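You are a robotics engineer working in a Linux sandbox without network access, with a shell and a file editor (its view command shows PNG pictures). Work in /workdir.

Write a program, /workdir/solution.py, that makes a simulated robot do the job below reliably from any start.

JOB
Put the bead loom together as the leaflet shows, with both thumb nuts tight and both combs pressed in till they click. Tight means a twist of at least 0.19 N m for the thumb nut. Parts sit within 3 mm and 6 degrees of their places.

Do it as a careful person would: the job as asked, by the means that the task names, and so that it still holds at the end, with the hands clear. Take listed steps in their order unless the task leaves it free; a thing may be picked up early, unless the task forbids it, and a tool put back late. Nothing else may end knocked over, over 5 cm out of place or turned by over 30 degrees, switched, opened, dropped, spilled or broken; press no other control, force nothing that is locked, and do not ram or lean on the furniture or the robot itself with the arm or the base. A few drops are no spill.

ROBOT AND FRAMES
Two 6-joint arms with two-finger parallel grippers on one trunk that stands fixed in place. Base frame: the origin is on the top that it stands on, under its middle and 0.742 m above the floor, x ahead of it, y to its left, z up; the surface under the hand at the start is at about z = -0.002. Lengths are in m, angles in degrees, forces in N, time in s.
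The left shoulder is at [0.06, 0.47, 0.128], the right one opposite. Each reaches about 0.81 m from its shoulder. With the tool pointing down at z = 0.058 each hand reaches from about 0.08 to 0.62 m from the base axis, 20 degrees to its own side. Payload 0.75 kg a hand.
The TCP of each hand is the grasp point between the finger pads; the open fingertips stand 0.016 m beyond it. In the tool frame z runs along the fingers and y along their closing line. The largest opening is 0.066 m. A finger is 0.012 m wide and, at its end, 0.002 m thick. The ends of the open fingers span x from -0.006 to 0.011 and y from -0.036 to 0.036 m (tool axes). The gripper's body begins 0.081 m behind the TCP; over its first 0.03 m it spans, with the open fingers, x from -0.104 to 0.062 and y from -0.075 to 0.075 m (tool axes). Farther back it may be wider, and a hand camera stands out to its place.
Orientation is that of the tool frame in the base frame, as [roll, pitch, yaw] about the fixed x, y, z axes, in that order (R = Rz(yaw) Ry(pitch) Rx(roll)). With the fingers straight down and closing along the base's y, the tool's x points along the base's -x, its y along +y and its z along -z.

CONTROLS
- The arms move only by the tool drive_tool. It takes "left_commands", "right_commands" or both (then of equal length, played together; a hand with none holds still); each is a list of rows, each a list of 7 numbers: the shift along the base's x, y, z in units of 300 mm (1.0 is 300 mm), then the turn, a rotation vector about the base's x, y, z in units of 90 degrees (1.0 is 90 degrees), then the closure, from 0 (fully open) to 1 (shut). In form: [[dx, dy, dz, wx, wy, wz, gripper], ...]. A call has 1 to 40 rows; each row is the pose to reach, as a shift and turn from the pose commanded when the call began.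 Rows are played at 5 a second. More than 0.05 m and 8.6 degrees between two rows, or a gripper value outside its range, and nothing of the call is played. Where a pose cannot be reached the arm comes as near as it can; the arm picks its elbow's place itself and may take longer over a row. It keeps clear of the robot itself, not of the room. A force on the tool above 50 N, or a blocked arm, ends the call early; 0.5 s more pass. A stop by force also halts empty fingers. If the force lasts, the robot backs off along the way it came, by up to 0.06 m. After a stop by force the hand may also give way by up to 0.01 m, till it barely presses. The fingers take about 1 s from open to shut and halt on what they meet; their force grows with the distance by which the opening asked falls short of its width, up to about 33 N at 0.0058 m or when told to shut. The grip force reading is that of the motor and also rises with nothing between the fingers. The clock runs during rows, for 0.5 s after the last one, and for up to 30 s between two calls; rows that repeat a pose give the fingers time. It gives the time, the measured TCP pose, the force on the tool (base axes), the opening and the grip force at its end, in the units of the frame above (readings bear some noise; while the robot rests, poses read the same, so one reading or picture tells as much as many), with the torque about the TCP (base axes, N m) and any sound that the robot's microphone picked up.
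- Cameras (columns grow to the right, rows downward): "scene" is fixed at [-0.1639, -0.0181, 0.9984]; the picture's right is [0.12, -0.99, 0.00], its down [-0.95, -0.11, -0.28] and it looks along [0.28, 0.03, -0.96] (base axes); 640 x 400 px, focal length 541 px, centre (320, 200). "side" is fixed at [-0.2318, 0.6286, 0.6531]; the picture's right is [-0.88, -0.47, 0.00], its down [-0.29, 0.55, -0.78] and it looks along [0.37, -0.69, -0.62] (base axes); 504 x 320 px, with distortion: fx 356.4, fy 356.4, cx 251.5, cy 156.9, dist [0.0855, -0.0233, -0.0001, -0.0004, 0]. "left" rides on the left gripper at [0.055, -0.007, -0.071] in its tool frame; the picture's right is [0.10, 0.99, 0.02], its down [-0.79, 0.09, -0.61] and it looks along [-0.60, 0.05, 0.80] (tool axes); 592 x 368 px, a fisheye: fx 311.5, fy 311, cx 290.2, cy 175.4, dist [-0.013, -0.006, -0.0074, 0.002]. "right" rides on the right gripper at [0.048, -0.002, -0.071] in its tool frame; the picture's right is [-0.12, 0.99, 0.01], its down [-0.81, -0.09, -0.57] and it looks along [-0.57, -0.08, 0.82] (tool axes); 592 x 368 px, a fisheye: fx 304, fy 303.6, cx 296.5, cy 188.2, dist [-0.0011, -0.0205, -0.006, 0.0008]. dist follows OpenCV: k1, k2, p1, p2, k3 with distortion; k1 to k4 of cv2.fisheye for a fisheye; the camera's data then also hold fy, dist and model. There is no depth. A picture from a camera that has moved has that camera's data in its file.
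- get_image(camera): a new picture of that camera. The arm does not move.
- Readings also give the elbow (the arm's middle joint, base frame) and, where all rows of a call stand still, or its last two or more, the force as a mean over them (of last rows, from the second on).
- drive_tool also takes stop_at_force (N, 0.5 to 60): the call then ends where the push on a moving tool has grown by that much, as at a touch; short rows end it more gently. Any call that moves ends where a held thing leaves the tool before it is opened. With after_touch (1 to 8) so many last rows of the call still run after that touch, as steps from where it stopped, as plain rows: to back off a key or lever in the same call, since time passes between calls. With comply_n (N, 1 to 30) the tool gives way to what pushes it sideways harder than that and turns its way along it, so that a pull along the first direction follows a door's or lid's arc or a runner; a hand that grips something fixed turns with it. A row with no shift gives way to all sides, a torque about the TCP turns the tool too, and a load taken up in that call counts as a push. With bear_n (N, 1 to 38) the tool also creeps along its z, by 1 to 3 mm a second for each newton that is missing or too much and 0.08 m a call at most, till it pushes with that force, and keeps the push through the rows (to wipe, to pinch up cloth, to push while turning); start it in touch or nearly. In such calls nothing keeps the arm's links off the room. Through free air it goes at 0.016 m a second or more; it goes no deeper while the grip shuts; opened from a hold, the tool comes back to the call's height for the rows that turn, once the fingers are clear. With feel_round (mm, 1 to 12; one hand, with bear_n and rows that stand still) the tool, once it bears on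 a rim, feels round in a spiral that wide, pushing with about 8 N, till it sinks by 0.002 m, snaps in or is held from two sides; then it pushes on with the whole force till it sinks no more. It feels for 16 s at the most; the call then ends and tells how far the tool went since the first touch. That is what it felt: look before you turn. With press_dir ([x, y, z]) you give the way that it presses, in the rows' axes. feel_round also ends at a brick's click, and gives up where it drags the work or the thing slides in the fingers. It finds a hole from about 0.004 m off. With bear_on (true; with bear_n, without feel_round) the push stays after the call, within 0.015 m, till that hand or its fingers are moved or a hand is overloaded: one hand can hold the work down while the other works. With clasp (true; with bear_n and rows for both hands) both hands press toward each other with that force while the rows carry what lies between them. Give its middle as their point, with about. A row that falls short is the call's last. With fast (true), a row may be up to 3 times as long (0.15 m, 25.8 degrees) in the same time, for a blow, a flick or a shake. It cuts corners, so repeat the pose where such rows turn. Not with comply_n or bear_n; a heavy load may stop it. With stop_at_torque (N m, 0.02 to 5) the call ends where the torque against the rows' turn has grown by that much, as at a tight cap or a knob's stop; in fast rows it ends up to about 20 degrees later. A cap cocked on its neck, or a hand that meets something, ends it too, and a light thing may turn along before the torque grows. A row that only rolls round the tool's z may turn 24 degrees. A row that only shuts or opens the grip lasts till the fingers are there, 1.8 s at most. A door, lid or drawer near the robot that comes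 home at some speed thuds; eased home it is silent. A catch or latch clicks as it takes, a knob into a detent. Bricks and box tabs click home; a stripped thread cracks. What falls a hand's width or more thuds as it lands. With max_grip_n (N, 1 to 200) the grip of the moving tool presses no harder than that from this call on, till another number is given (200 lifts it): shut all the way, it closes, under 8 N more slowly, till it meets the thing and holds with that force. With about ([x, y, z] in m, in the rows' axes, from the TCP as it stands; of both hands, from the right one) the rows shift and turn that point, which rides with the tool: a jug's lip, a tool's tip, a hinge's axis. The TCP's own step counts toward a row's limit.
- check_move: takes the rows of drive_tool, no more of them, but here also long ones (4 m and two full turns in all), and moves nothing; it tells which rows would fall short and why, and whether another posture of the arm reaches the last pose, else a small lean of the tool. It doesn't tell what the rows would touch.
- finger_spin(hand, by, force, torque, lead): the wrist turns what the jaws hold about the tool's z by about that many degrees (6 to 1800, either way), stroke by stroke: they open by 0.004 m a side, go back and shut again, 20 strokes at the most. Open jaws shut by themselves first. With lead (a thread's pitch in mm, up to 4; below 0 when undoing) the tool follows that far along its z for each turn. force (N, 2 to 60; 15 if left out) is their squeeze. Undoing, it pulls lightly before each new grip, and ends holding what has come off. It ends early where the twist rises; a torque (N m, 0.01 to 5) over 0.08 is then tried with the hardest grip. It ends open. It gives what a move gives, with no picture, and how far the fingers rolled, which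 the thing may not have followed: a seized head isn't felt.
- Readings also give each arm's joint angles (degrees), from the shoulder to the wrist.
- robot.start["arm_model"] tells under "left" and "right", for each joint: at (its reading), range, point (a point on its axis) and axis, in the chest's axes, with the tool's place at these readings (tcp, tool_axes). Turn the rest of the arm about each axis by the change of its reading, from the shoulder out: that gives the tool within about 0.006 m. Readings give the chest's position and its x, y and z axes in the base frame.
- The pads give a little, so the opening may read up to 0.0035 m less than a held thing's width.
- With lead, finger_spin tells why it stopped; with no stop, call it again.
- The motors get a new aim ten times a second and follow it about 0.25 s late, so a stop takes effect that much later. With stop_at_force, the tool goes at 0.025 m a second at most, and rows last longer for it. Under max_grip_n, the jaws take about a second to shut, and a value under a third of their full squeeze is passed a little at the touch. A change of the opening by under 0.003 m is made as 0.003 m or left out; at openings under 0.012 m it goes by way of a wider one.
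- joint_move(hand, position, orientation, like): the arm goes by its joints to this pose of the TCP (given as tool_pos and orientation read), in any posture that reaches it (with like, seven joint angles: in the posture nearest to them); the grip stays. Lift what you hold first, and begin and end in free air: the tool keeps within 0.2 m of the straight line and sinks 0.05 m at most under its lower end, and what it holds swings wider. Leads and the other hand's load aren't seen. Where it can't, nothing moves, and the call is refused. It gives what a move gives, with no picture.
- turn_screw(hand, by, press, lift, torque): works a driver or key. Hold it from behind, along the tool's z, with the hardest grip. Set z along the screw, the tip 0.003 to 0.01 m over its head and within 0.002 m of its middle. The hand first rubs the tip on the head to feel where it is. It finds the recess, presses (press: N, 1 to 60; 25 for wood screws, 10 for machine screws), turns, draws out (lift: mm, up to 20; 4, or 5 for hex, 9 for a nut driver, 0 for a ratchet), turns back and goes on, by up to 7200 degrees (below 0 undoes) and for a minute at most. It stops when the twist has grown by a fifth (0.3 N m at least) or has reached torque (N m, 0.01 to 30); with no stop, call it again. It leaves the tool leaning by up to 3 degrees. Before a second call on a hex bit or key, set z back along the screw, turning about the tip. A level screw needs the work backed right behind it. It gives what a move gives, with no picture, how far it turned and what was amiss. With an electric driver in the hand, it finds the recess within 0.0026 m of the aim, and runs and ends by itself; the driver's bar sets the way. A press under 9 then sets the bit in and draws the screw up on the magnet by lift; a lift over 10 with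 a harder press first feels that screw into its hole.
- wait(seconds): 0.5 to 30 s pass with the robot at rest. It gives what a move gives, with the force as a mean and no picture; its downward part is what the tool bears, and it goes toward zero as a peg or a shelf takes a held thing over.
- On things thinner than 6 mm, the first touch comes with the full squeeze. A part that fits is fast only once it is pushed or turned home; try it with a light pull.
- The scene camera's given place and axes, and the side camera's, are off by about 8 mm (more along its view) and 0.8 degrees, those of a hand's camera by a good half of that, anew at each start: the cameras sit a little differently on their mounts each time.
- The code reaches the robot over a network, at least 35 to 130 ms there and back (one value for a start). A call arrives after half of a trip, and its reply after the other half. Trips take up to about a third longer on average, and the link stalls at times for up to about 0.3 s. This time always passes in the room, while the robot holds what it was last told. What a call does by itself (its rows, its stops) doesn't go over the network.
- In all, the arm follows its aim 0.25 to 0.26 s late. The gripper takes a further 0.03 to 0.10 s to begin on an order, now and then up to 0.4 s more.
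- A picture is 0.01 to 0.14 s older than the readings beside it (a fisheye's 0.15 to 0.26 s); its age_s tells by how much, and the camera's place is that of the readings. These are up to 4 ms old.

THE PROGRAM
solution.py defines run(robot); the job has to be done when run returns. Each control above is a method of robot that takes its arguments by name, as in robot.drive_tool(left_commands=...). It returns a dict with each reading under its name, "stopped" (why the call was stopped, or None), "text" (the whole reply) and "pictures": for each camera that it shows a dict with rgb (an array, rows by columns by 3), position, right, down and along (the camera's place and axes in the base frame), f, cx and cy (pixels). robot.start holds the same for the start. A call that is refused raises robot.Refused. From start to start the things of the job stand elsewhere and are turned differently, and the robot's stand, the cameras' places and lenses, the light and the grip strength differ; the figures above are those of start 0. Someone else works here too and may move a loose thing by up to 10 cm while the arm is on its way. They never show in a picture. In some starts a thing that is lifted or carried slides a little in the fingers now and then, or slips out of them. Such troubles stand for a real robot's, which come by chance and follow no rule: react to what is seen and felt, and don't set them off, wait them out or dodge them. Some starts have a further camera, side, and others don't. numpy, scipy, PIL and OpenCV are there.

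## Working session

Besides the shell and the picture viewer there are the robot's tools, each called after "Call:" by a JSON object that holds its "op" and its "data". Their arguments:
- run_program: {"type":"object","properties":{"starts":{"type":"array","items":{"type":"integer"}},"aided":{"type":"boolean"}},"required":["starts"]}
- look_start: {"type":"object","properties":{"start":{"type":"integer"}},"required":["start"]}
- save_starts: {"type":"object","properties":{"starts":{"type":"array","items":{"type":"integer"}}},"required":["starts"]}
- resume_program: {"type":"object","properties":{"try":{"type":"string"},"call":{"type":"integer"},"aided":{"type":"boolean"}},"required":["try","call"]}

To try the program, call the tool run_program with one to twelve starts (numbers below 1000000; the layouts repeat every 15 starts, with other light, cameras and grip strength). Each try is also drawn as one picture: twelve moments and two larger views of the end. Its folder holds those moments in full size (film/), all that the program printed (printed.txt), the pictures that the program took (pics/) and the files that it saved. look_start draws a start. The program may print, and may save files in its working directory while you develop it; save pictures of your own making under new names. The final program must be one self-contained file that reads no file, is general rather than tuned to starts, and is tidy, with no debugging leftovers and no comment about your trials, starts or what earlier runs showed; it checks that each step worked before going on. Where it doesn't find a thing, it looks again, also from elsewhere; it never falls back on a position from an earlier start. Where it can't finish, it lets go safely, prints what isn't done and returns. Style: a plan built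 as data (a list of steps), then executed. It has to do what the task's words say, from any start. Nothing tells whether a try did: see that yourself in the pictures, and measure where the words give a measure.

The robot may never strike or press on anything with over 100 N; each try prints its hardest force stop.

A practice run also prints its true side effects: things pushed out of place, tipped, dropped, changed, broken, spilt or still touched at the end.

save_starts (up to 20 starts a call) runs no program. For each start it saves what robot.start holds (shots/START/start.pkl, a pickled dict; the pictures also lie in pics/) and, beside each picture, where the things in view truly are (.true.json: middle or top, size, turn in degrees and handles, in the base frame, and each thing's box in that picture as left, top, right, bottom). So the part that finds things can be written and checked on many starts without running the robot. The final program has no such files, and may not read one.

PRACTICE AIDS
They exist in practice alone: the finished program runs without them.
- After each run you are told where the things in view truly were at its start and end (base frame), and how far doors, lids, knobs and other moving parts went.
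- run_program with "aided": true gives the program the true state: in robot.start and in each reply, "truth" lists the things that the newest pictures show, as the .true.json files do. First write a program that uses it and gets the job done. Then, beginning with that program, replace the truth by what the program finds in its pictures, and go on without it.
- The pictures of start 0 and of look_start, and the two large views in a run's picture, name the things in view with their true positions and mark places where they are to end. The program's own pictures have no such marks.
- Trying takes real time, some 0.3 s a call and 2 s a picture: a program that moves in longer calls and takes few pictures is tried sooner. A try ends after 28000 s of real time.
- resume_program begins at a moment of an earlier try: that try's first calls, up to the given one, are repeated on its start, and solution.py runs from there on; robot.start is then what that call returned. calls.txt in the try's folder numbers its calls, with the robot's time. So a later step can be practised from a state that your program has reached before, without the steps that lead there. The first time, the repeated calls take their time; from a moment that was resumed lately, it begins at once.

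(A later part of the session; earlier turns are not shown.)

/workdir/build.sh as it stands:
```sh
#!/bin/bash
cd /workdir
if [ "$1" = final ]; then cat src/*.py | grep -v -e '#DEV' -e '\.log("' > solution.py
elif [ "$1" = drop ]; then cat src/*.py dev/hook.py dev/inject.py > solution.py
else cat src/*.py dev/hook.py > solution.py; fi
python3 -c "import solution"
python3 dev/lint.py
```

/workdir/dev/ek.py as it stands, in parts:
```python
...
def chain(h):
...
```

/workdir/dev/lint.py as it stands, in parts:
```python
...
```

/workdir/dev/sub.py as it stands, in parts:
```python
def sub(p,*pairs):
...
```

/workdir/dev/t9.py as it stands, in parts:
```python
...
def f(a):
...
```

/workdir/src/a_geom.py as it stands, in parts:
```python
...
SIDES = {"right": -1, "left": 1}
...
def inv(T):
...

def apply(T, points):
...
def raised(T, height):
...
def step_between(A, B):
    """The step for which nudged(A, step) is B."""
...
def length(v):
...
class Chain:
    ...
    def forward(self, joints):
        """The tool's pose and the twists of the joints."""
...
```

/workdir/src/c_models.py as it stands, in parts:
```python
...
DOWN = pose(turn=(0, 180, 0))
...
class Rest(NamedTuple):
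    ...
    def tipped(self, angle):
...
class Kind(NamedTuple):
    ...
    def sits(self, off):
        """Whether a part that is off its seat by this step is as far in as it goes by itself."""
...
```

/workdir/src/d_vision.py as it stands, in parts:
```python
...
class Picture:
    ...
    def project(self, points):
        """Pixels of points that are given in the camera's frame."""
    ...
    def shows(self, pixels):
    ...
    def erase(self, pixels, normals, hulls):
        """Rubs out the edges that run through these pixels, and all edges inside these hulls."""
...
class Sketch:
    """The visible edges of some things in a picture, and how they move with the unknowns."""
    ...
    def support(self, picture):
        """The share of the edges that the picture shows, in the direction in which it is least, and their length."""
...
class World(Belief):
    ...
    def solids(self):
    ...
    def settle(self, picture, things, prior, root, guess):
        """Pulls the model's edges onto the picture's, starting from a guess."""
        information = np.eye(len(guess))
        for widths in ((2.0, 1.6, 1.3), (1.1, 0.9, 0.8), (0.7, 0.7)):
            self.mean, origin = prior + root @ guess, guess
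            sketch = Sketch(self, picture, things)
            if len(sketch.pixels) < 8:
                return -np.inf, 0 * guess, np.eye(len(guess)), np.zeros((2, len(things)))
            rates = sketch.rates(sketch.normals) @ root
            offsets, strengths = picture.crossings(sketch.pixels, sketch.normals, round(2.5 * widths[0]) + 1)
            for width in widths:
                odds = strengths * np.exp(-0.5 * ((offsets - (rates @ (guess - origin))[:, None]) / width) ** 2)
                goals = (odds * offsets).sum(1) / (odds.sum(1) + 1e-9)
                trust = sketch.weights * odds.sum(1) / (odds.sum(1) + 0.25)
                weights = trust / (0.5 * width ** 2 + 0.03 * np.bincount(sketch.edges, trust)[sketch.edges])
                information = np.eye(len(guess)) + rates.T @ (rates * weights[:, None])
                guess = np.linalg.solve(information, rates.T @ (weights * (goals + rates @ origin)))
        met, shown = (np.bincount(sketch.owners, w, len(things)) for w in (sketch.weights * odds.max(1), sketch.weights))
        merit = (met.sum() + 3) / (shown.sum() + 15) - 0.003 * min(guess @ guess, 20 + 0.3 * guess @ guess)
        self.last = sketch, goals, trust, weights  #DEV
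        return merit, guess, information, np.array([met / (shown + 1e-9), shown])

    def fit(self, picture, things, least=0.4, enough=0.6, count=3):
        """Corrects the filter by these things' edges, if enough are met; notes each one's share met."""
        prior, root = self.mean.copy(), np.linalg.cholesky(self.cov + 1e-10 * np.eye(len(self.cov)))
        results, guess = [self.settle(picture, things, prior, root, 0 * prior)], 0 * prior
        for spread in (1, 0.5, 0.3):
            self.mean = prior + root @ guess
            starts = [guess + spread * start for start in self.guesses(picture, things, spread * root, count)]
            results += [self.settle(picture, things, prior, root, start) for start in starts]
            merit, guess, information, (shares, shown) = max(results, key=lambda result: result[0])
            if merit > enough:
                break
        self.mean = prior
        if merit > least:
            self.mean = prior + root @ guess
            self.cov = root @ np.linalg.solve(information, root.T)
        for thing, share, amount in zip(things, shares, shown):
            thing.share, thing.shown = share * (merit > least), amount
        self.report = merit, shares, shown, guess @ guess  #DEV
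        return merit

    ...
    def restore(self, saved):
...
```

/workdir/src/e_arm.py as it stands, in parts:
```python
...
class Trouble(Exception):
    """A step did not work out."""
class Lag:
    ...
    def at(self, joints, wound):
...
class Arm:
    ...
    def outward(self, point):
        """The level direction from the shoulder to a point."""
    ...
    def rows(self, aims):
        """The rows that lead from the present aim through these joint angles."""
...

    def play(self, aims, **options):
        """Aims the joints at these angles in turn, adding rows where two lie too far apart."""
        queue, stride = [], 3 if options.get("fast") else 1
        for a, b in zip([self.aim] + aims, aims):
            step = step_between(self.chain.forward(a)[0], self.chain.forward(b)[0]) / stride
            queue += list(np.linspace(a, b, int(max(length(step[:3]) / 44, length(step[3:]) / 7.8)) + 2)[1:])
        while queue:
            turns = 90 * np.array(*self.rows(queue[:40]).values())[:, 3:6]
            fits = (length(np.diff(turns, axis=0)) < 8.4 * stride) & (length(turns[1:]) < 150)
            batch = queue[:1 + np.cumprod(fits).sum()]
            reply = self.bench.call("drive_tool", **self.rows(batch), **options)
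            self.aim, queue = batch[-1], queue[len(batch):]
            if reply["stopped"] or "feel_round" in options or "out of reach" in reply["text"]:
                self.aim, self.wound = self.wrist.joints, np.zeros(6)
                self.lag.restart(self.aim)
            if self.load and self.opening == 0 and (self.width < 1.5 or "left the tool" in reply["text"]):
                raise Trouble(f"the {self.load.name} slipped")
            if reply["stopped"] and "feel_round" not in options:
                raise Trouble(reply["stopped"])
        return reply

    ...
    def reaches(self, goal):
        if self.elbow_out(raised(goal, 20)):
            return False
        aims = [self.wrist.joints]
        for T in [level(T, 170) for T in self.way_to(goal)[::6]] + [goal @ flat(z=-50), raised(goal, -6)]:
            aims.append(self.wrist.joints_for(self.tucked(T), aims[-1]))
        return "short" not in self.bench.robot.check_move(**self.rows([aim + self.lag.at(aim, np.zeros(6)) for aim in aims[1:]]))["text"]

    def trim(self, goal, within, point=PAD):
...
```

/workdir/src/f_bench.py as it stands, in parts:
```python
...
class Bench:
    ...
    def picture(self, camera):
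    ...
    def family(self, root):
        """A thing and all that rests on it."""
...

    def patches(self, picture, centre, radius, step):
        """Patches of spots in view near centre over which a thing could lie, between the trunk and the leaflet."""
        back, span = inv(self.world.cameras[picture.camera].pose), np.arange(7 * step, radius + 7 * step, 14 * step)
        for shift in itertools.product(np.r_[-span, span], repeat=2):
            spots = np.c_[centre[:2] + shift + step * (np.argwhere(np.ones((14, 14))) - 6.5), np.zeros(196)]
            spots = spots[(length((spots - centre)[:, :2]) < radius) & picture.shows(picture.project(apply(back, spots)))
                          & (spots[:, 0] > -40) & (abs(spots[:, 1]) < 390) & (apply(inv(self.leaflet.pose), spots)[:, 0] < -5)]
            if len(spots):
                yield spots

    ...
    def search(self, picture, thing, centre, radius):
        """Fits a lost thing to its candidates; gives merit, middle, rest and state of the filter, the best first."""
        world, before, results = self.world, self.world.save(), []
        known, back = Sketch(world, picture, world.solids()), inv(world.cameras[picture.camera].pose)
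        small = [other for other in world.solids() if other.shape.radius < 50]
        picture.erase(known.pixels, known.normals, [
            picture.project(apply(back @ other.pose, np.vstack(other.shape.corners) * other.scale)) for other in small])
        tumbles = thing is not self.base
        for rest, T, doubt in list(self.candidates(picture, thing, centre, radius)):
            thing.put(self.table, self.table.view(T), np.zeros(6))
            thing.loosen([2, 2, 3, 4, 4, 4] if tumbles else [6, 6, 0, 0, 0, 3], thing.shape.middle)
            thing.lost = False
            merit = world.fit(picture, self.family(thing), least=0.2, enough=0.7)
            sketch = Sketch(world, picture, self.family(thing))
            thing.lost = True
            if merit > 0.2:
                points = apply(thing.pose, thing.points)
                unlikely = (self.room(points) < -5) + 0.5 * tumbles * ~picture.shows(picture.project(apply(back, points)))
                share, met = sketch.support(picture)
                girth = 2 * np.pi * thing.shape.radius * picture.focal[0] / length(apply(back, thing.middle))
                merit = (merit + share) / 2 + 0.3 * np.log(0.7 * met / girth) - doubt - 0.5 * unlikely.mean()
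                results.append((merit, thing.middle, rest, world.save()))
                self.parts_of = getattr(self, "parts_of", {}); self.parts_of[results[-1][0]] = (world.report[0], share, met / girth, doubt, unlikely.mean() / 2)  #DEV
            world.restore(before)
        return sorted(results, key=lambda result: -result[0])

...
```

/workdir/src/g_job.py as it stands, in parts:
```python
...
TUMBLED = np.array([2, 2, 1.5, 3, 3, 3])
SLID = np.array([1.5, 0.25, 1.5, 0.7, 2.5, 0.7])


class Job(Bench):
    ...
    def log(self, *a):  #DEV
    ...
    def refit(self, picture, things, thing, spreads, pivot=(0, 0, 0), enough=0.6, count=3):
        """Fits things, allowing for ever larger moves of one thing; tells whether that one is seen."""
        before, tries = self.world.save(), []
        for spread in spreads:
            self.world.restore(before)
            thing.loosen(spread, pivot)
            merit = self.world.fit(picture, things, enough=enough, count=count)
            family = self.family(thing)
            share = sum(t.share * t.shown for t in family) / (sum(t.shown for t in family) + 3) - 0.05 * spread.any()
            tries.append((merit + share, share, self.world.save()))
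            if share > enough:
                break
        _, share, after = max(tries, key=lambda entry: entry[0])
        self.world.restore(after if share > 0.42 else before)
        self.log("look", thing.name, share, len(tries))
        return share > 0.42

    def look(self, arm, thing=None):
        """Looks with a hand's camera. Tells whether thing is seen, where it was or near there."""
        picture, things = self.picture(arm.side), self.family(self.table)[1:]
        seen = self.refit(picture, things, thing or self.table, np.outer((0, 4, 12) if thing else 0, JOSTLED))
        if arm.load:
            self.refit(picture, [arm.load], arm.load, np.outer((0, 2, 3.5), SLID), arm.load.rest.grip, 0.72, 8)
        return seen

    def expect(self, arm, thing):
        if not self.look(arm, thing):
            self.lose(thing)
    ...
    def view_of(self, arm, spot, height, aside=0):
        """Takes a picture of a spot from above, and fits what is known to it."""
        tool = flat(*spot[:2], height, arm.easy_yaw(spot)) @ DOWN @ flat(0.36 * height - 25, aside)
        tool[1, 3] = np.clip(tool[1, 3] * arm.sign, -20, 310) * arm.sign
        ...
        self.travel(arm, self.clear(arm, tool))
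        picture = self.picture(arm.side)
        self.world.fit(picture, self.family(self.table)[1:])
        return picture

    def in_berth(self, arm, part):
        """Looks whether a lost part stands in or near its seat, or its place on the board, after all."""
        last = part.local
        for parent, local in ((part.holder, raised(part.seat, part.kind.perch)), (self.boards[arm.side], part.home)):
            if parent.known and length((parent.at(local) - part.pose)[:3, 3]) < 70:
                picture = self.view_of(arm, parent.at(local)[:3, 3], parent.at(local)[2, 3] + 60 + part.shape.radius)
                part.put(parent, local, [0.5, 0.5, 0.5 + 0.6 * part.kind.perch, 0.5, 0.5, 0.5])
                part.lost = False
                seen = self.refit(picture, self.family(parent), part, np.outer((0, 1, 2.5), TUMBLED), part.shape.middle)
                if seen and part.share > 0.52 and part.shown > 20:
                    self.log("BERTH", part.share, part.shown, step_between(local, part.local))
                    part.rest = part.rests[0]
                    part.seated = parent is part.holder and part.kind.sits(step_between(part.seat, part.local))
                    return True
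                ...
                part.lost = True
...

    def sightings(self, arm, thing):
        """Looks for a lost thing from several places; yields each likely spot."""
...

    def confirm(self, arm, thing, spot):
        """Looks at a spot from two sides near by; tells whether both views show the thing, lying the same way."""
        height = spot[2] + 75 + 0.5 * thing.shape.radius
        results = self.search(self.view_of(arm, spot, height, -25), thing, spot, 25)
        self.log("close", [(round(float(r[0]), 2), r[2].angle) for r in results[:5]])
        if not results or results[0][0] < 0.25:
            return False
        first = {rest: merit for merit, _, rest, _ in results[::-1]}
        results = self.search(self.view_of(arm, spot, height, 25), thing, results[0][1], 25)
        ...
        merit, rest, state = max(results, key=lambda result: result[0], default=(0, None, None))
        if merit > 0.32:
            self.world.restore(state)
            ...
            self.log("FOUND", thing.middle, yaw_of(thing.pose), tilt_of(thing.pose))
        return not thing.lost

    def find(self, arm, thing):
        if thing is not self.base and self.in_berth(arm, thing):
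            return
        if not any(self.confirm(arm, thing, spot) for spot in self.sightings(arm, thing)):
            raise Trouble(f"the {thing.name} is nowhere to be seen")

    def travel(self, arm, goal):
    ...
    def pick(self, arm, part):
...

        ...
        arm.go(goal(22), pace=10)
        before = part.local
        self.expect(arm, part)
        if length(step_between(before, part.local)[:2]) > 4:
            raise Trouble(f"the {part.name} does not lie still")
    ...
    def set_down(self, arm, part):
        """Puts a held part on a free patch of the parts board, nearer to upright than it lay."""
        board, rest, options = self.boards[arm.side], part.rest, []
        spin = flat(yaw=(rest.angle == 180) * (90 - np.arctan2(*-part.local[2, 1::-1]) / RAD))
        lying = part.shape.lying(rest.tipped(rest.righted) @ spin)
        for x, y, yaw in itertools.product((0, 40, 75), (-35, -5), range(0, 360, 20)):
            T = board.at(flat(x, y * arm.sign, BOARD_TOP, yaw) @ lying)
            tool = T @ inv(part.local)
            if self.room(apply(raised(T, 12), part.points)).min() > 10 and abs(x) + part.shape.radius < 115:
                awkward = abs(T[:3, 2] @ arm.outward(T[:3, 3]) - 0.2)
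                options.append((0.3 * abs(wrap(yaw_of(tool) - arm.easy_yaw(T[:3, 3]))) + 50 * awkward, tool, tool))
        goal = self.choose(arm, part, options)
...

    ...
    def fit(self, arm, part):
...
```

```bash
cd /workdir/dev && cat > /tmp/e.py <<'E'
from sub import sub
sub('g_job.py',
('''ever larger moves of one thing; tells whether that one is seen."""''','''ever larger moves of one thing; gives the share of it that is seen."""'''),
('''        self.world.restore(after if share > 0.42 else before)
        self.log("look", thing.name, share, len(tries))
        return share > 0.42
''','''        self.world.restore(after if share > SEEN else before)
        self.log("look", thing.name, share, len(tries))
        return share
'''),
('''SLID = np.array([1.5, 0.25, 1.5, 0.7, 2.5, 0.7])
''','''SLID = np.array([1.5, 0.25, 1.5, 0.7, 2.5, 0.7])
SEEN = 0.42
'''),
('''Tells whether thing is seen, where it was or near there."""''','''Gives the share of thing that is seen, where it was or near there."""'''),
('''        seen = self.refit(picture, things, thing or''','''        share = self.refit(picture, things, thing or'''),
('''        return seen

    def expect(self, arm, thing):
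        if not self.look(arm, thing):''','''        return share

    def expect(self, arm, thing, least=SEEN):
        if self.look(arm, thing) <= least:'''),
('''"""Takes a picture of a spot from above, and fits what is known to it."""''','''"""Takes a picture of a spot from above, fits the known things to it and rubs them out."""'''),
('''        self.world.fit(picture, self.family(self.table)[1:])
        return picture
''','''        self.world.fit(picture, self.family(self.table)[1:])
        self.rub_out(picture)
        return picture
'''),
('''        """Looks whether a lost part stands in or near its seat, or its place on the board, after all."""
        last = part.local
        for parent, local in ((part.holder, raised(part.seat, part.kind.perch)), (self.boards[arm.side], part.home)):
''','''        """Looks whether a lost part is in or on its seat, or at its place on the board, after all."""
        last, kind = part.local, part.kind
        berths = [(part.holder, raised(part.seat, height)) for height in (kind.perch, 0.8 * kind.entry)]
        for parent, local in berths + [(self.boards[arm.side], part.home)]:
'''),
('''0.5 + 0.6 * part.kind.perch,''','''0.5 + 0.6 * kind.perch,'''),
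('''                seen = self.refit(picture, self.family(parent), part, np.outer((0, 1, 2.5), TUMBLED), part.shape.middle)
                if seen and part.share > 0.52 and part.shown > 20:
''','''                share = self.refit(picture, self.family(part), part, np.outer((0, 1, 2.5), TUMBLED), part.shape.middle)
                if share > SEEN and Sketch(self.world, picture, [part]).support(picture)[0] > 0.38:
'''),
('''part.holder and part.kind.sits(''','''part.holder and kind.sits('''),
('''    def confirm(self, arm, thing, spot):
        """Looks at a spot from two sides near by; tells whether both views show the thing, lying the same way."""
''','''    def confirm(self, arm, thing, spot, enough):
        """Looks at a spot from two sides near by; gives how well both views show the thing, lying the same way."""
'''),
('''        if not results or results[0][0] < 0.25:
            return False
''','''        if not results or results[0][0] < 0.22:
            return 0
'''),
('''        if merit > 0.32:''','''        if merit > enough:'''),
('''        return not thing.lost

    def find(self, arm, thing):
        if thing is not self.base and self.in_berth(arm, thing):
            return
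        if not any(self.confirm(arm, thing, spot) for spot in self.sightings(arm, thing)):
            raise Trouble(f"the {thing.name} is nowhere to be seen")
''','''        return merit

    def find(self, arm, thing):
        """Looks for a lost thing; if no spot shows it clearly, the best one gets a second look."""
        if thing is not self.base and self.in_berth(arm, thing):
            return
        merits = {}
        for spot in self.sightings(arm, thing):
            merits[self.confirm(arm, thing, spot, 0.32)] = spot
            if not thing.lost:
                return
        if max(merits, default=0) < 0.24 or self.confirm(arm, thing, merits[max(merits)], 0.24) <= 0.24:
            raise Trouble(f"the {thing.name} is nowhere to be seen")
'''),
('''        before = part.local
        self.expect(arm, part)
''','''        before = part.local
        self.expect(arm, part, 0.33)
'''),
('''        """Puts a held part on a free patch of the parts board, nearer to upright than it lay."""
''','''        """Puts a held part on a free patch of the parts board: righted if it can, else as it lay or as it hangs."""
'''),
('''        lying = part.shape.lying(rest.tipped(rest.righted) @ spin)
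        for x, y, yaw in itertools.product((0, 40, 75), (-35, -5), range(0, 360, 20)):
''','''        ways = map(part.shape.lying, (rest.tipped(rest.righted) @ spin, rest.tipped(rest.angle), DOWN @ part.local))
        for (rank, lying), x, y, yaw in itertools.product(enumerate(ways), (0, 40, 75), (-35, -5), range(0, 360, 24)):
'''),
('''                awkward = abs(T[:3, 2] @ arm.outward(T[:3, 3]) - 0.2)
''','''                awkward = abs(T[:3, 2] @ arm.outward(T[:3, 3]) - 0.2) + 5 * rank
'''))
sub('f_bench.py',
('''        known, back = Sketch(world, picture, world.solids()), inv(world.cameras[picture.camera].pose)
        small = [other for other in world.solids() if other.shape.radius < 50]
        picture.erase(known.pixels, known.normals, [
            picture.project(apply(back @ other.pose, np.vstack(other.shape.corners) * other.scale)) for other in small])
        tumbles = thing is not self.base
''','''        back, tumbles = inv(world.cameras[picture.camera].pose), thing is not self.base
'''),
('''    def patches(self''','''    def rub_out(self, picture):
        """Takes the known things' edges out of a picture."""
        things, back = self.world.solids(), inv(self.world.cameras[picture.camera].pose)
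        known = Sketch(self.world, picture, things)
        hulls = [picture.project(apply(back @ thing.pose, np.vstack(thing.shape.corners) * thing.scale))
                 for thing in things if thing.shape.radius < 50]
        picture.erase(known.pixels, known.normals, hulls)

    def patches(self'''),
('''"""Patches of spots in view near centre over which a thing could lie, between the trunk and the leaflet."""''',
 '''"""Patches of spots near centre that a hand sees and can reach, between the trunk and the leaflet."""'''),
('''            spots = spots[(length((spots - centre)[:, :2]) < radius) & picture.shows(picture.project(apply(back, spots)))
                          & (spots[:, 0] > -40) & (abs(spots[:, 1]) < 390) & (apply(inv(self.leaflet.pose), spots)[:, 0] < -5)]
''','''            near = (length((spots - centre)[:, :2]) < radius) & (abs(spots[:, 1] * SIDES[picture.camera] - 130) < 260)
            free = (spots[:, 0] > -40) & (apply(inv(self.leaflet.pose), spots)[:, 0] < -5)
            spots = spots[near & free & picture.shows(picture.project(apply(back, spots)))]
'''))
sub('e_arm.py',
('''    def play(self, aims, **options):
        """Aims the joints at these angles in turn, adding rows where two lie too far apart."""
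        queue, stride = [], 3 if options.get("fast") else 1
        for a, b in zip([self.aim] + aims, aims):
            step = step_between(self.chain.forward(a)[0], self.chain.forward(b)[0]) / stride
            queue += list(np.linspace(a, b, int(max(length(step[:3]) / 44, length(step[3:]) / 7.8)) + 2)[1:])
''','''    def filled(self, aims, stride):
        """The aims after the first, with more of them where two lie too far apart for a row."""
        for a, b in zip(aims, aims[1:]):
            step = step_between(self.chain.forward(a)[0], self.chain.forward(b)[0]) / stride
            extra = int(max(length(step[:3]) / 44, length(step[3:]) / 7.8))
            yield from self.filled(np.linspace(a, b, extra + 2), 1.02 * stride) if extra else [b]

    def play(self, aims, **options):
        """Aims the joints at these angles in turn."""
        stride = 3 if options.get("fast") else 1
        queue = list(self.filled([self.aim] + aims, stride))
'''),
('''        return "short" not in self.bench.robot.check_move(**self.rows([aim + self.lag.at(aim, np.zeros(6)) for aim in aims[1:]]))["text"]
''','''        rows = self.rows([aim + self.lag.at(aim, np.zeros(6)) for aim in aims[1:]])
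        return "short" not in self.bench.robot.check_move(**rows)["text"]
'''))
E
python3 - < /tmp/e.py && cd .. && ./build.sh && sed -i 's/1.02 \* stride/stride/' src/e_arm.py && ./build.sh && grep -n "search(" dev/t6.py dev/t9.py
```

```text
undefined {'_replace', 'findall'} set() unused {'click', 'tighten', '__str__'} set()
undefined {'_replace', 'findall'} set() unused {'click', '__str__', 'tighten'} set()
dev/t6.py:13:    res=j.search(pic,t,p+np.array([.2,.15,0])*radius,radius); out=[]; seen=[]; im=None
dev/t9.py:6:    r,j,w,pic,t,p,tilt,z=prep(key); res=j.search(pic,t,np.array(spot,float),25)
```

```bash
cd /workdir && ./build.sh drop
```

```text
undefined {'findall', '_replace'} set() unused {'click', '__str__', 'tighten'} set()
```

Call:
{"op": "run_program", "data": {"starts": [39,40,42,43,47,48,49,50], "aided": true}}

```text
start 39: the program ran to its end; ended at 480 s after 1501 calls; force stops 0; side effects: lm nut is still touched; picture: runs/017_start39/film.png
truly, at the start (base frame, m): loom base middle [0.17, -0.005, 0.023], turned -66.0 degrees; loom end middle [0.157, 0.253, 0.039], turned 13.0 degrees; roller middle [0.1, 0.318, 0.02], turned -77.0 degrees; loom end middle [0.195, -0.239, 0.039], turned 6.0 degrees; roller middle [0.162, -0.318, 0.02], turned -84.0 degrees; thread spool middle [0.246, -0.31, 0.03], turned -84.0 degrees; warp comb middle [0.041, 0.226, 0.021], turned 13.0 degrees; thumb nut middle [0.019, 0.299, 0.021], turned 103.0 degrees; warp comb middle [0.076, -0.251, 0.021], turned 6.0 degrees; thumb nut middle [0.079, -0.327, 0.021], turned 96.0 degrees; loom leaflet middle [0.385, 0.0, 0.131], turned -82.0 degrees; wire jig plate middle [0.426, -0.341, 0.006], turned -84.0 degrees; right loom parts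 board middle [0.158, -0.277, 0.008], turned -84.0 degrees; brooch back middle [0.336, 0.354, 0.032], turned -84.0 degrees; steel bench block middle [0.336, 0.354, 0.011], turned -84.0 degrees; left loom parts board middle [0.11, 0.278, 0.008], turned -77.0 degrees
truly, at the end (base frame, m): loom base middle [0.171, -0.005, 0.023], turned -66.0 degrees; loom end middle [0.135, 0.077, 0.047], turned 113.0 degrees; roller middle [0.099, 0.316, 0.02], turned -77.0 degrees; loom end middle [0.207, -0.087, 0.047], turned -67.0 degrees; roller middle [0.162, -0.318, 0.02], turned -84.0 degrees; thread spool middle [0.246, -0.31, 0.03], turned -84.0 degrees; warp comb middle [0.04, 0.225, 0.021], turned 13.0 degrees; thumb nut middle [0.181, 0.293, 0.017], turned 152.0 degrees; warp comb middle [0.076, -0.251, 0.021], turned 6.0 degrees; thumb nut middle [0.174, -0.019, 0.113], turned 139.0 degrees; left loom parts board middle [0.109, 0.276, 0.008], turned -77.0 degrees; loom leaflet middle [0.385, 0.0, 0.131], turned -82.0 degrees; brooch back middle [0.336, 0.354, 0.032], turned -84.0 degrees; steel bench block middle [0.336, 0.354, 0.011], turned -84.0 degrees; right loom parts board middle [0.158, -0.277, 0.008], turned -84.0 degrees; wire jig plate middle [0.426, -0.341, 0.006], turned -84.0 degrees
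if self.cramped(tool, part.rest.width + 8, part) < 10 and arm.reaches(tool):
                                                              ~~~~~~~~~~~^^^^^^
  File "solution.py", line 966, in reaches
    return "short" not in self.bench.robot.check_move(**rows)["text"]
                          ~~~~~~~~~~~~~~~~~~~~~~~~~~~^^^^^^^^
  File "solution.py", line 1758, in f
    if _G['n']>1500 or _tm.time()-_G.setdefault('t0',_tm.time())>7000: raise RuntimeError('dev limit')
                                                                       ^^^^^^^^^^^^^^^^^^^^^^^^^^^^^^^
RuntimeError: dev limit

real 1080

start 40: the program ran to its end; ended at 1635 s after 523 calls; force stops 0; side effects: lm nut was dropped, not set down; picture: runs/017_start40/film.png
truly, at the start (base frame, m): loom base middle [0.162, 0.03, 0.018], turned -67.0 degrees; loom end middle [0.204, 0.261, 0.033], turned -2.0 degrees; roller middle [0.168, 0.334, 0.015], turned -92.0 degrees; loom end middle [0.179, -0.237, 0.033], turned -3.0 degrees; roller middle [0.137, -0.306, 0.015], turned -93.0 degrees; thread spool middle [0.216, -0.31, 0.024], turned -93.0 degrees; warp comb middle [0.092, 0.265, 0.016], turned -2.0 degrees; thumb nut middle [0.089, 0.336, 0.016], turned 88.0 degrees; warp comb middle [0.067, -0.232, 0.016], turned -3.0 degrees; thumb nut middle [0.059, -0.303, 0.016], turned 87.0 degrees; loom leaflet middle [0.401, 0.009, 0.127], turned -91.0 degrees; right loom parts board middle [0.139, -0.267, 0.004], turned -93.0 degrees; brooch back middle [0.407, 0.331, 0.029], turned -93.0 degrees; steel bench block middle [0.407, 0.331, 0.008], turned -93.0 degrees; left loom parts board middle [0.167, 0.295, 0.004], turned -92.0 degrees; wire jig plate middle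 [0.395, -0.369, 0.003], turned -93.0 degrees
truly, at the end (base frame, m): loom base middle [0.159, 0.026, 0.018], turned -68.0 degrees; loom end middle [0.128, 0.104, 0.041], turned 112.0 degrees; roller middle [0.113, 0.141, 0.046], turned -68.0 degrees; loom end middle [0.191, -0.052, 0.041], turned -68.0 degrees; roller middle [0.206, -0.089, 0.046], turned -68.0 degrees; thread spool middle [0.159, 0.027, 0.031], turned -8.0 degrees; warp comb middle [0.125, 0.109, 0.072], turned 112.0 degrees; thumb nut middle [0.143, 0.335, 0.018], turned 130.0 degrees; warp comb middle [0.194, -0.057, 0.072], turned -68.0 degrees; thumb nut middle [0.177, -0.017, 0.033], turned 122.0 degrees; right loom parts board middle [0.139, -0.268, 0.004], turned -93.0 degrees; left loom parts board middle [0.163, 0.294, 0.004], turned -92.0 degrees; brooch back middle [0.407, 0.331, 0.029], turned -93.0 degrees; steel bench block middle [0.407, 0.331, 0.008], turned -93.0 degrees; wire jig plate middle [0.395, -0.369, 0.003], turned -93.0 degrees; loom leaflet middle [0.401, 0.009, 0.127], turned -91.0 degrees
Not done: fit the left nut
real 2961

start 42: the program ran to its end; ended at 1018 s after 530 calls; force stops 0; side effects: none; picture: runs/017_start42/film.png
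truly, at the start (base frame, m): loom base middle [0.157, 0.012, 0.025], turned -112.0 degrees; loom end middle [0.208, 0.241, 0.042], turned -3.0 degrees; roller middle [0.169, 0.324, 0.021], turned -93.0 degrees; loom end middle [0.165, -0.248, 0.042], turned -6.0 degrees; roller middle [0.114, -0.323, 0.021], turned -96.0 degrees; thread spool middle [0.203, -0.333, 0.032], turned -96.0 degrees; warp comb middle [0.081, 0.247, 0.022], turned -3.0 degrees; thumb nut middle [0.08, 0.328, 0.022], turned 87.0 degrees; warp comb middle [0.039, -0.234, 0.022], turned -6.0 degrees; thumb nut middle [0.025, -0.314, 0.022], turned 84.0 degrees; loom leaflet middle [0.411, 0.01, 0.131], turned -91.0 degrees; brooch back middle [0.395, 0.323, 0.034], turned -92.0 degrees; steel bench block middle [0.395, 0.323, 0.012], turned -92.0 degrees; left loom parts board middle [0.167, 0.28, 0.009], turned -93.0 degrees; right loom parts board middle [0.119, -0.28, 0.009], turned -96.0 degrees; wire jig plate middle [0.389, -0.377, 0.006], turned -92.0 degrees
truly, at the end (base frame, m): loom base middle [0.157, 0.013, 0.025], turned -111.0 degrees; loom end middle [0.192, 0.102, 0.051], turned 69.0 degrees; roller middle [0.208, 0.145, 0.057], turned -111.0 degrees; loom end middle [0.122, -0.075, 0.051], turned -111.0 degrees; roller middle [0.106, -0.119, 0.057], turned 69.0 degrees; thread spool middle [0.157, 0.014, 0.04], turned 121.0 degrees; warp comb middle [0.194, 0.108, 0.087], turned 69.0 degrees; thumb nut middle [0.176, 0.062, 0.042], turned 51.0 degrees; warp comb middle [0.12, -0.082, 0.087], turned -111.0 degrees; thumb nut middle [0.138, -0.036, 0.042], turned -9.0 degrees; left loom parts board middle [0.168, 0.28, 0.009], turned -93.0 degrees; right loom parts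 board middle [0.119, -0.28, 0.009], turned -96.0 degrees; brooch back middle [0.395, 0.323, 0.034], turned -92.0 degrees; steel bench block middle [0.395, 0.323, 0.012], turned -92.0 degrees; wire jig plate middle [0.389, -0.377, 0.006], turned -92.0 degrees; loom leaflet middle [0.411, 0.01, 0.131], turned -91.0 degrees
The loom is together.
real 1745

start 43: the program ran to its end; ended at 1354 s after 457 calls; force stops 0; side effects: none; picture: runs/017_start43/film.png
truly, at the start (base frame, m): loom base middle [0.128, 0.012, 0.026], turned -97.0 degrees; loom end middle [0.232, 0.248, 0.044], turned 2.0 degrees; roller middle [0.185, 0.329, 0.022], turned -88.0 degrees; loom end middle [0.192, -0.225, 0.044], turned -6.0 degrees; roller middle [0.14, -0.303, 0.022], turned -96.0 degrees; thread spool middle [0.231, -0.312, 0.033], turned -96.0 degrees; warp comb middle [0.103, 0.242, 0.024], turned 2.0 degrees; thumb nut middle [0.094, 0.325, 0.024], turned 92.0 degrees; warp comb middle [0.063, -0.212, 0.024], turned -6.0 degrees; thumb nut middle [0.049, -0.294, 0.024], turned 84.0 degrees; loom leaflet middle [0.421, -0.009, 0.132], turned -93.0 degrees; brooch back middle [0.407, 0.34, 0.035], turned -93.0 degrees; steel bench block middle [0.407, 0.34, 0.013], turned -93.0 degrees; left loom parts board middle [0.187, 0.284, 0.01], turned -88.0 degrees; right loom parts board middle [0.144, -0.258, 0.01], turned -96.0 degrees; wire jig plate middle [0.395, -0.36, 0.007], turned -93.0 degrees
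truly, at the end (base frame, m): loom base middle [0.128, 0.01, 0.026], turned -97.0 degrees; loom end middle [0.14, 0.107, 0.053], turned 83.0 degrees; roller middle [0.239, 0.249, 0.022], turned -128.0 degrees; loom end middle [0.116, -0.087, 0.053], turned -97.0 degrees; roller middle [0.111, -0.133, 0.059], turned -97.0 degrees; thread spool middle [0.127, 0.01, 0.042], turned -49.0 degrees; warp comb middle [0.141, 0.114, 0.089], turned 83.0 degrees; thumb nut middle [0.135, 0.063, 0.043], turned 64.0 degrees; warp comb middle [0.116, -0.093, 0.089], turned -97.0 degrees; thumb nut middle [0.121, -0.043, 0.043], turned 90.0 degrees; left loom parts board middle [0.194, 0.285, 0.01], turned -86.0 degrees; right loom parts board middle [0.144, -0.259, 0.01], turned -96.0 degrees; brooch back middle [0.407, 0.34, 0.035], turned -93.0 degrees; steel bench block middle [0.407, 0.34, 0.013], turned -93.0 degrees; wire jig plate middle [0.395, -0.36, 0.007], turned -93.0 degrees; loom leaflet middle [0.421, -0.009, 0.132], turned -93.0 degrees
Not done: fit the left roller
real 2812

start 47: the program ran to its end; ended at 3775 s after 874 calls; force stops 0; side effects: none; picture: runs/017_start47/film.png
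truly, at the start (base frame, m): loom base middle [0.15, -0.029, 0.025], turned -88.0 degrees; loom end middle [0.179, 0.238, 0.042], turned -4.0 degrees; roller middle [0.144, 0.317, 0.022], turned -94.0 degrees; loom end middle [0.212, -0.233, 0.042], turned 3.0 degrees; roller middle [0.175, -0.311, 0.022], turned -87.0 degrees; thread spool middle [0.26, -0.307, 0.032], turned -87.0 degrees; warp comb middle [0.059, 0.247, 0.023], turned -4.0 degrees; thumb nut middle [0.059, 0.323, 0.023], turned 86.0 degrees; warp comb middle [0.092, -0.238, 0.023], turned 3.0 degrees; thumb nut middle [0.09, -0.315, 0.023], turned 93.0 degrees; loom leaflet middle [0.417, 0.005, 0.132], turned -83.0 degrees; right loom parts board middle [0.173, -0.269, 0.01], turned -87.0 degrees; brooch back middle [0.384, 0.351, 0.037], turned -87.0 degrees; steel bench block middle [0.384, 0.351, 0.014], turned -87.0 degrees; left loom parts board middle [0.141, 0.276, 0.01], turned -94.0 degrees; wire jig plate middle [0.437, -0.347, 0.008], turned -87.0 degrees
truly, at the end (base frame, m): loom base middle [0.151, -0.032, 0.025], turned -87.0 degrees; loom end middle [0.147, 0.059, 0.05], turned 93.0 degrees; roller middle [0.144, 0.317, 0.022], turned -94.0 degrees; loom end middle [0.172, -0.212, 0.042], turned 65.0 degrees; roller middle [0.246, -0.231, 0.022], turned -57.0 degrees; thread spool middle [0.151, -0.031, 0.04], turned -18.0 degrees; warp comb middle [0.059, 0.247, 0.023], turned -4.0 degrees; thumb nut middle [0.149, 0.018, 0.04], turned 73.0 degrees; warp comb middle [0.21, -0.263, 0.014], turned -40.0 degrees; thumb nut middle [0.185, -0.029, 0.027], turned -22.0 degrees; right loom parts board middle [0.173, -0.271, 0.01], turned -87.0 degrees; left loom parts board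 middle [0.141, 0.276, 0.01], turned -94.0 degrees; brooch back middle [0.384, 0.351, 0.037], turned -87.0 degrees; steel bench block middle [0.384, 0.351, 0.014], turned -87.0 degrees; wire jig plate middle [0.437, -0.347, 0.008], turned -87.0 degrees; loom leaflet middle [0.417, 0.005, 0.132], turned -83.0 degrees
Not done: fit the right comb, click the right comb, fit the left comb, click the left comb, fit the right roller, fit the left roller
real 6600

start 48: the program ran to its end; ended at 776 s after 459 calls; force stops 0; side effects: none; picture: runs/017_start48/film.png
truly, at the start (base frame, m): loom base middle [0.194, 0.011, 0.019], turned -97.0 degrees; loom end middle [0.222, 0.254, 0.036], turned 4.0 degrees; roller middle [0.176, 0.327, 0.016], turned -86.0 degrees; loom end middle [0.198, -0.245, 0.036], turned 2.0 degrees; roller middle [0.16, -0.321, 0.016], turned -88.0 degrees; thread spool middle [0.244, -0.319, 0.026], turned -88.0 degrees; warp comb middle [0.103, 0.246, 0.017], turned 4.0 degrees; thumb nut middle [0.093, 0.321, 0.017], turned 94.0 degrees; warp comb middle [0.079, -0.248, 0.017], turned 2.0 degrees; thumb nut middle [0.077, -0.324, 0.017], turned 92.0 degrees; loom leaflet middle [0.415, -0.008, 0.127], turned -91.0 degrees; brooch back middle [0.398, 0.326, 0.033], turned -91.0 degrees; steel bench block middle [0.398, 0.326, 0.009], turned -91.0 degrees; left loom parts board middle [0.179, 0.286, 0.005], turned -86.0 degrees; right loom parts board middle [0.159, -0.28, 0.005], turned -88.0 degrees; wire jig plate middle [0.407, -0.374, 0.003], turned -91.0 degrees
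truly, at the end (base frame, m): loom base middle [0.197, 0.007, 0.019], turned -99.0 degrees; loom end middle [0.211, 0.095, 0.044], turned 81.0 degrees; roller middle [0.217, 0.137, 0.05], turned -99.0 degrees; loom end middle [0.184, -0.082, 0.044], turned -99.0 degrees; roller middle [0.177, -0.125, 0.05], turned -99.0 degrees; thread spool middle [0.197, 0.008, 0.034], turned -109.0 degrees; warp comb middle [0.212, 0.101, 0.077], turned 81.0 degrees; thumb nut middle [0.204, 0.056, 0.034], turned 67.0 degrees; warp comb middle [0.183, -0.088, 0.077], turned -99.0 degrees; thumb nut middle [0.189, -0.041, 0.034], turned 97.0 degrees; left loom parts board middle [0.184, 0.289, 0.005], turned -88.0 degrees; right loom parts board middle [0.16, -0.28, 0.005], turned -88.0 degrees; brooch back middle [0.398, 0.326, 0.033], turned -91.0 degrees; steel bench block middle [0.398, 0.326, 0.009], turned -91.0 degrees; wire jig plate middle [0.407, -0.374, 0.003], turned -91.0 degrees; loom leaflet middle [0.415, -0.008, 0.127], turned -91.0 degrees
The loom is together.
real 1342

start 49: the program ran to its end; ended at 881 s after 418 calls; force stops 0; side effects: none; picture: runs/017_start49/film.png
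truly, at the start (base frame, m): loom base middle [0.201, -0.007, 0.02], turned -89.0 degrees; loom end middle [0.23, 0.218, 0.039], turned -5.0 degrees; roller middle [0.193, 0.303, 0.017], turned -95.0 degrees; loom end middle [0.206, -0.252, 0.039], turned -3.0 degrees; roller middle [0.158, -0.332, 0.017], turned -93.0 degrees; thread spool middle [0.249, -0.337, 0.028], turned -93.0 degrees; warp comb middle [0.102, 0.228, 0.018], turned -5.0 degrees; thumb nut middle [0.103, 0.31, 0.018], turned 85.0 degrees; warp comb middle [0.078, -0.245, 0.018], turned -3.0 degrees; thumb nut middle [0.068, -0.327, 0.018], turned 87.0 degrees; loom leaflet middle [0.427, -0.039, 0.126], turned -95.0 degrees; brooch back middle [0.425, 0.302, 0.03], turned -95.0 degrees; steel bench block middle [0.425, 0.302, 0.008], turned -95.0 degrees; left loom parts board middle [0.19, 0.259, 0.004], turned -95.0 degrees; right loom parts board middle [0.161, -0.287, 0.004], turned -93.0 degrees; wire jig plate middle [0.387, -0.397, 0.001], turned -95.0 degrees
truly, at the end (base frame, m): loom base middle [0.215, 0.006, 0.02], turned -93.0 degrees; loom end middle [0.221, 0.102, 0.047], turned 87.0 degrees; roller middle [0.224, 0.149, 0.053], turned -93.0 degrees; loom end middle [0.209, -0.091, 0.047], turned -94.0 degrees; roller middle [0.205, -0.138, 0.053], turned -94.0 degrees; thread spool middle [0.215, 0.007, 0.036], turned -23.0 degrees; warp comb middle [0.221, 0.109, 0.083], turned 87.0 degrees; thumb nut middle [0.135, 0.249, 0.014], turned -103.0 degrees; warp comb middle [0.208, -0.098, 0.083], turned -94.0 degrees; thumb nut middle [0.212, -0.047, 0.038], turned 97.0 degrees; right loom parts board middle [0.16, -0.288, 0.004], turned -93.0 degrees; left loom parts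 board middle [0.19, 0.259, 0.004], turned -95.0 degrees; brooch back middle [0.425, 0.302, 0.03], turned -95.0 degrees; steel bench block middle [0.425, 0.302, 0.008], turned -95.0 degrees; wire jig plate middle [0.387, -0.397, 0.001], turned -95.0 degrees; loom leaflet middle [0.427, -0.039, 0.126], turned -95.0 degrees
Not done: fit the left nut
real 1761

start 50: the program ran to its end; ended at 2392 s after 628 calls; force stops 0; side effects: none; picture: runs/017_start50/film.png
truly, at the start (base frame, m): loom base middle [0.123, -0.005, 0.025], turned -96.0 degrees; loom end middle [0.193, 0.221, 0.042], turned -11.0 degrees; roller middle [0.167, 0.307, 0.021], turned -101.0 degrees; loom end middle [0.18, -0.258, 0.042], turned -8.0 degrees; roller middle [0.127, -0.33, 0.021], turned -98.0 degrees; thread spool middle [0.214, -0.342, 0.032], turned -98.0 degrees; warp comb middle [0.07, 0.245, 0.023], turned -11.0 degrees; thumb nut middle [0.081, 0.324, 0.023], turned 79.0 degrees; warp comb middle [0.057, -0.24, 0.023], turned -8.0 degrees; thumb nut middle [0.041, -0.318, 0.023], turned 82.0 degrees; loom leaflet middle [0.409, -0.038, 0.131], turned -93.0 degrees; brooch back middle [0.398, 0.308, 0.033], turned -93.0 degrees; steel bench block middle [0.398, 0.308, 0.012], turned -93.0 degrees; right loom parts board middle [0.133, -0.287, 0.009], turned -98.0 degrees; left loom parts board middle [0.158, 0.264, 0.009], turned -101.0 degrees; wire jig plate middle [0.379, -0.392, 0.007], turned -93.0 degrees
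truly, at the end (base frame, m): loom base middle [0.122, -0.004, 0.025], turned -95.0 degrees; loom end middle [0.131, 0.09, 0.05], turned 86.0 degrees; roller middle [0.134, 0.136, 0.056], turned -94.0 degrees; loom end middle [0.114, -0.097, 0.05], turned -95.0 degrees; roller middle [0.111, -0.141, 0.056], turned -95.0 degrees; thread spool middle [0.123, -0.003, 0.04], turned -82.0 degrees; warp comb middle [0.14, 0.1, 0.093], turned 83.0 degrees; thumb nut middle [0.127, 0.048, 0.041], turned 55.0 degrees; warp comb middle [0.114, -0.103, 0.085], turned -95.0 degrees; thumb nut middle [0.118, -0.055, 0.041], turned 85.0 degrees; left loom parts board middle [0.159, 0.265, 0.009], turned -101.0 degrees; right loom parts board middle [0.133, -0.288, 0.009], turned -98.0 degrees; brooch back middle [0.398, 0.308, 0.033], turned -93.0 degrees; steel bench block middle [0.398, 0.308, 0.012], turned -93.0 degrees; wire jig plate middle [0.379, -0.392, 0.007], turned -93.0 degrees; loom leaflet middle [0.409, -0.038, 0.131], turned -93.0 degrees
Not done: fit the left comb, click the left comb
real 4172
```

```bash
cd /workdir && python3 dev/st.py 017 | cut -c1-900; echo; python3 dev/br.py 017_start39 "STEP fit right nut" "XXXX" T | sed 's/\( | c\)\{4,\}/ c.../g' | cut -c1-700 | tail -8; grep "check " runs/017_start39/trace.txt | tail -2
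```

```text
39 Ren1 Len1 Rnu0 !right nut slipped! found>Rnu0 !hand has no room for the right nut! Rnu0 !hand has no room for the right nut! Rnu0 !hand has no room for the right nut! Rnu0 !hand has no room for the right nut! Rnu0 !hand has no room for the right nut! !GAVE UP! !hand has no room for the right nut! Lnu0 !hand has no room for the left nut! Lnu0 !hand has no room for the left nut! Lnu0 !hand has no room for the left nut! Lnu0 !hand has no room for the left nut! Lnu0 !hand has no room for the left nut! Lnu0 !hand has no room for the left nut! !GAVE UP! Rco0 !hand has no room for the right comb! Rco0 !hand has no room for the right comb! Rco0 !hand has no room for the right comb! Rco0 !hand has no room for the right comb! Rco0 !hand has no room for the right comb! Rco0 !hand has no room for the right comb! !GAVE UP! | seat 0.71 look 0.0 F 23
40 Ren0 !right end slipped! found>Ren3fffff Len1 Rnu0 !right nut slipped! berth>Rnu1 Lnu0 !left nut slipped! Lnu0 !left nut is nowhere to be seen! Lnu0 !left nut is nowhere to be seen! Lnu0 !left nut is nowhere to be seen! Lnu0 !left nut is nowhere to be seen! Lnu0 !left nut is nowhere to be seen! !GAVE UP! Rco1~snap Lco1f~snap Rro1f Lro0 !left roller slipped! berth>Lro1f Rsp1 | seat 0.51 look -0.05 F 19
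42 Ren1 Len1 Rnu0~thud !right nut slipped! found>Rnu0 found>Rnu1 Lnu1f Rco0 !right comb slipped! found>Rco1(slid [-4, 1, 1, -1, -1, 2]) C32~snap Lco0 !left comb slipped! found>Lco1f C32~snap Rro0 !right roller slipped! berth>Rro1 Lro1f Rsp0~thud !right spool slipped! found>Rsp0 found>Rsp1 | seat 0.52 look 0.44 F 35
43 Ren0 !right end slipped! Ren1 Len1ff Rnu0 !right nut slipped! found>Rnu0 found>Rnu1 Lnu1 Rco1f~snap Lco0 !left comb slipped! berth>Lco1ff~snap Rro1 Lro1f !base is not where it was! Lro0 !base is nowhere to be seen! Lro0 !base is nowhere to be seen! Lro0 !base is nowhere to be seen! Lro0 !base is nowhere to be seen! Lro0 !base is nowhere to be seen! !GAVE UP! found>Rsp0 !right spool slipped! berth>Rsp0 | seat 0.41 look -0.05 F 26
47 Ren1f Len2fff Rnu0 !right nut slipped! found>Rnu0(slid [2, -1, 0, 2, 9, 3]) found>Rnu1 Lnu1f Rco0 !right comb slipped! found>Rco0 !hand has no room for the right comb! found>Rco0 !hand has no room for the right comb! Rco0 !hand has no room for the right comb! Rco0 !hand has no room for the right comb! Rco0 !hand has no room for the right comb! !GAVE UP! found>C~snap !base is not where it was! C !base is nowhere to be seen! C !base is nowhere to be seen! C !base is nowhere to be seen! C !base is nowhere to be seen! C~pop !base is nowhere to be seen! !GAVE UP! Lco0 !base is nowhere to be seen! Lco0 !base is nowhere to be seen! Lco0 !base is nowhere to be seen! Lco0 !base is nowhere to be seen! Lco0 !base is nowhere to be seen! Lco0 !base is nowhere to be seen! !GAVE UP! C !base is nowhere to be seen! C !base is nowhere to be seen! C !base is nowhere to be seen! C !base is nowhere to be 
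48 Ren1 Len0 !left end slipped! found>Len1 Rnu1 Lnu0 !left nut is not where it was! berth>Lnu0 !left nut slipped! berth>Lnu1 Rco0 !right comb slipped! found>Rco1~snap Lco1 C32~snap Rro2ff Lro1 Rsp0 !right spool slipped! found>Rsp0 found>Rsp1f | seat 0.49 look -0.05 F 27
49 Ren1 Len1f Rnu1 Lnu0 !left nut slipped! found>Lnu0 !left nut is not where it was! found>Lnu0 !left nut is not where it was! found>Lnu0 !left nut is not where it was! found>Lnu0 !left nut is not where it was! found>Lnu0 !left nut is not where it was! !GAVE UP! Rco1~snap Lco1f~snap Rro2ff Lro3fff Rsp1 | seat 0.49 look 0.28 F 23
50 Ren1f Len1 Rnu1 Lnu0 !left nut slipped! berth>Lnu0 Rco0 !right comb slipped! found>Rco1 C38~snap Lco0 !left comb slipped! found>Lco0 !hand has no room for the left comb! !left comb is not where it was! Lco0 !left comb is nowhere to be seen! found>Lco0 !hand has no room for the left comb! !left comb is not where it was! Lco0 !left comb is nowhere to be seen! found>Lco0 !hand has no room for the left comb! !left comb is not where it was! !GAVE UP! found>C !hand has no room for the left comb! !left comb is not where it was! C !left comb is nowhere to be seen! found>C !hand has no room for the left comb! !left comb is not where it was! C !left comb is nowhere to be seen! C !left comb is nowhere to be seen! C !left comb is nowhere to be seen! !GAVE UP! Rro0 !right roller slipped! found>Rro1 Lro1f Rsp0 !right spool slipped! found>Rsp0 found>Rsp1 | seat 0.5 look -0.05 F 37

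TROUBLE the hand has no room for the right comb | 
STEP fit right comb | 1453: F 2.3 ['right hand out of reach, approached as far as the arm can: row 1 (row 1: joint 5 at its | <nut 173,-19,109 139 179> | 
TROUBLE the hand has no room for the right comb | 
STEP fit right comb | 1454: F -5.3 ['right hand out of reach, approached as far as the arm can: row 1 (row 1: joint 5 at its | 
TROUBLE the hand has no room for the right comb | 
STEP fit right comb | 1455: F -5.5 ['right hand out of reach, approached as far as the arm can: row 1 (row 1: joint 5 at its | <nut 173,-19,110 139 179> | 
TROUBLE the hand has no room for the right comb | 
TROUBLE GAVE UP | 1456: F 2.7 ['right hand out of reach, approached as far as the arm can: row 1 (row 1: joint 5 at its | <nut 174,-19,113 139 180> c... | Traceback (most recent call last): | File "solution.py", line 1795, in run | try: _run(_Rec(robot)) | ~~~~^^^^^^^^^^^^^ | File "solution.py", line 1731, in run | if not all(job.attempt(step) for step in PLAN): | ~~~^^^^^^^^^^^^^^^^^^^^^^^^^^^^^^^^^^^^ | File "solution.py", line 1731, in <genexpr> | if not all(job.attempt(step) for step in PLAN): | ~~~~~~~~~~~^^^^^^ | File "solution.py", line 1822, in _att2 | if not _att(j,step): j.log('TROUBLE GAVE UP'); j.safely(j.let_go,j.arms[step.side]) | ~~~~~~~~^^^^^^^^^^^^^^^^^^^^^^^^^^^^ | File "so
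1500 check right hand would fall short: row 1, 2 (row 1: joint 5 at its end (1 is at the shoulder); short by 0.045 m and 0.0 degrees; another posture of the arm 
1501 check right hand would fall short: row 1, 2, 3, 4, 5, 7 (row 1: joint 5 at its end (1 is at the shoulder); short by 0.045 m and 0.0 degrees; no clear postur
```

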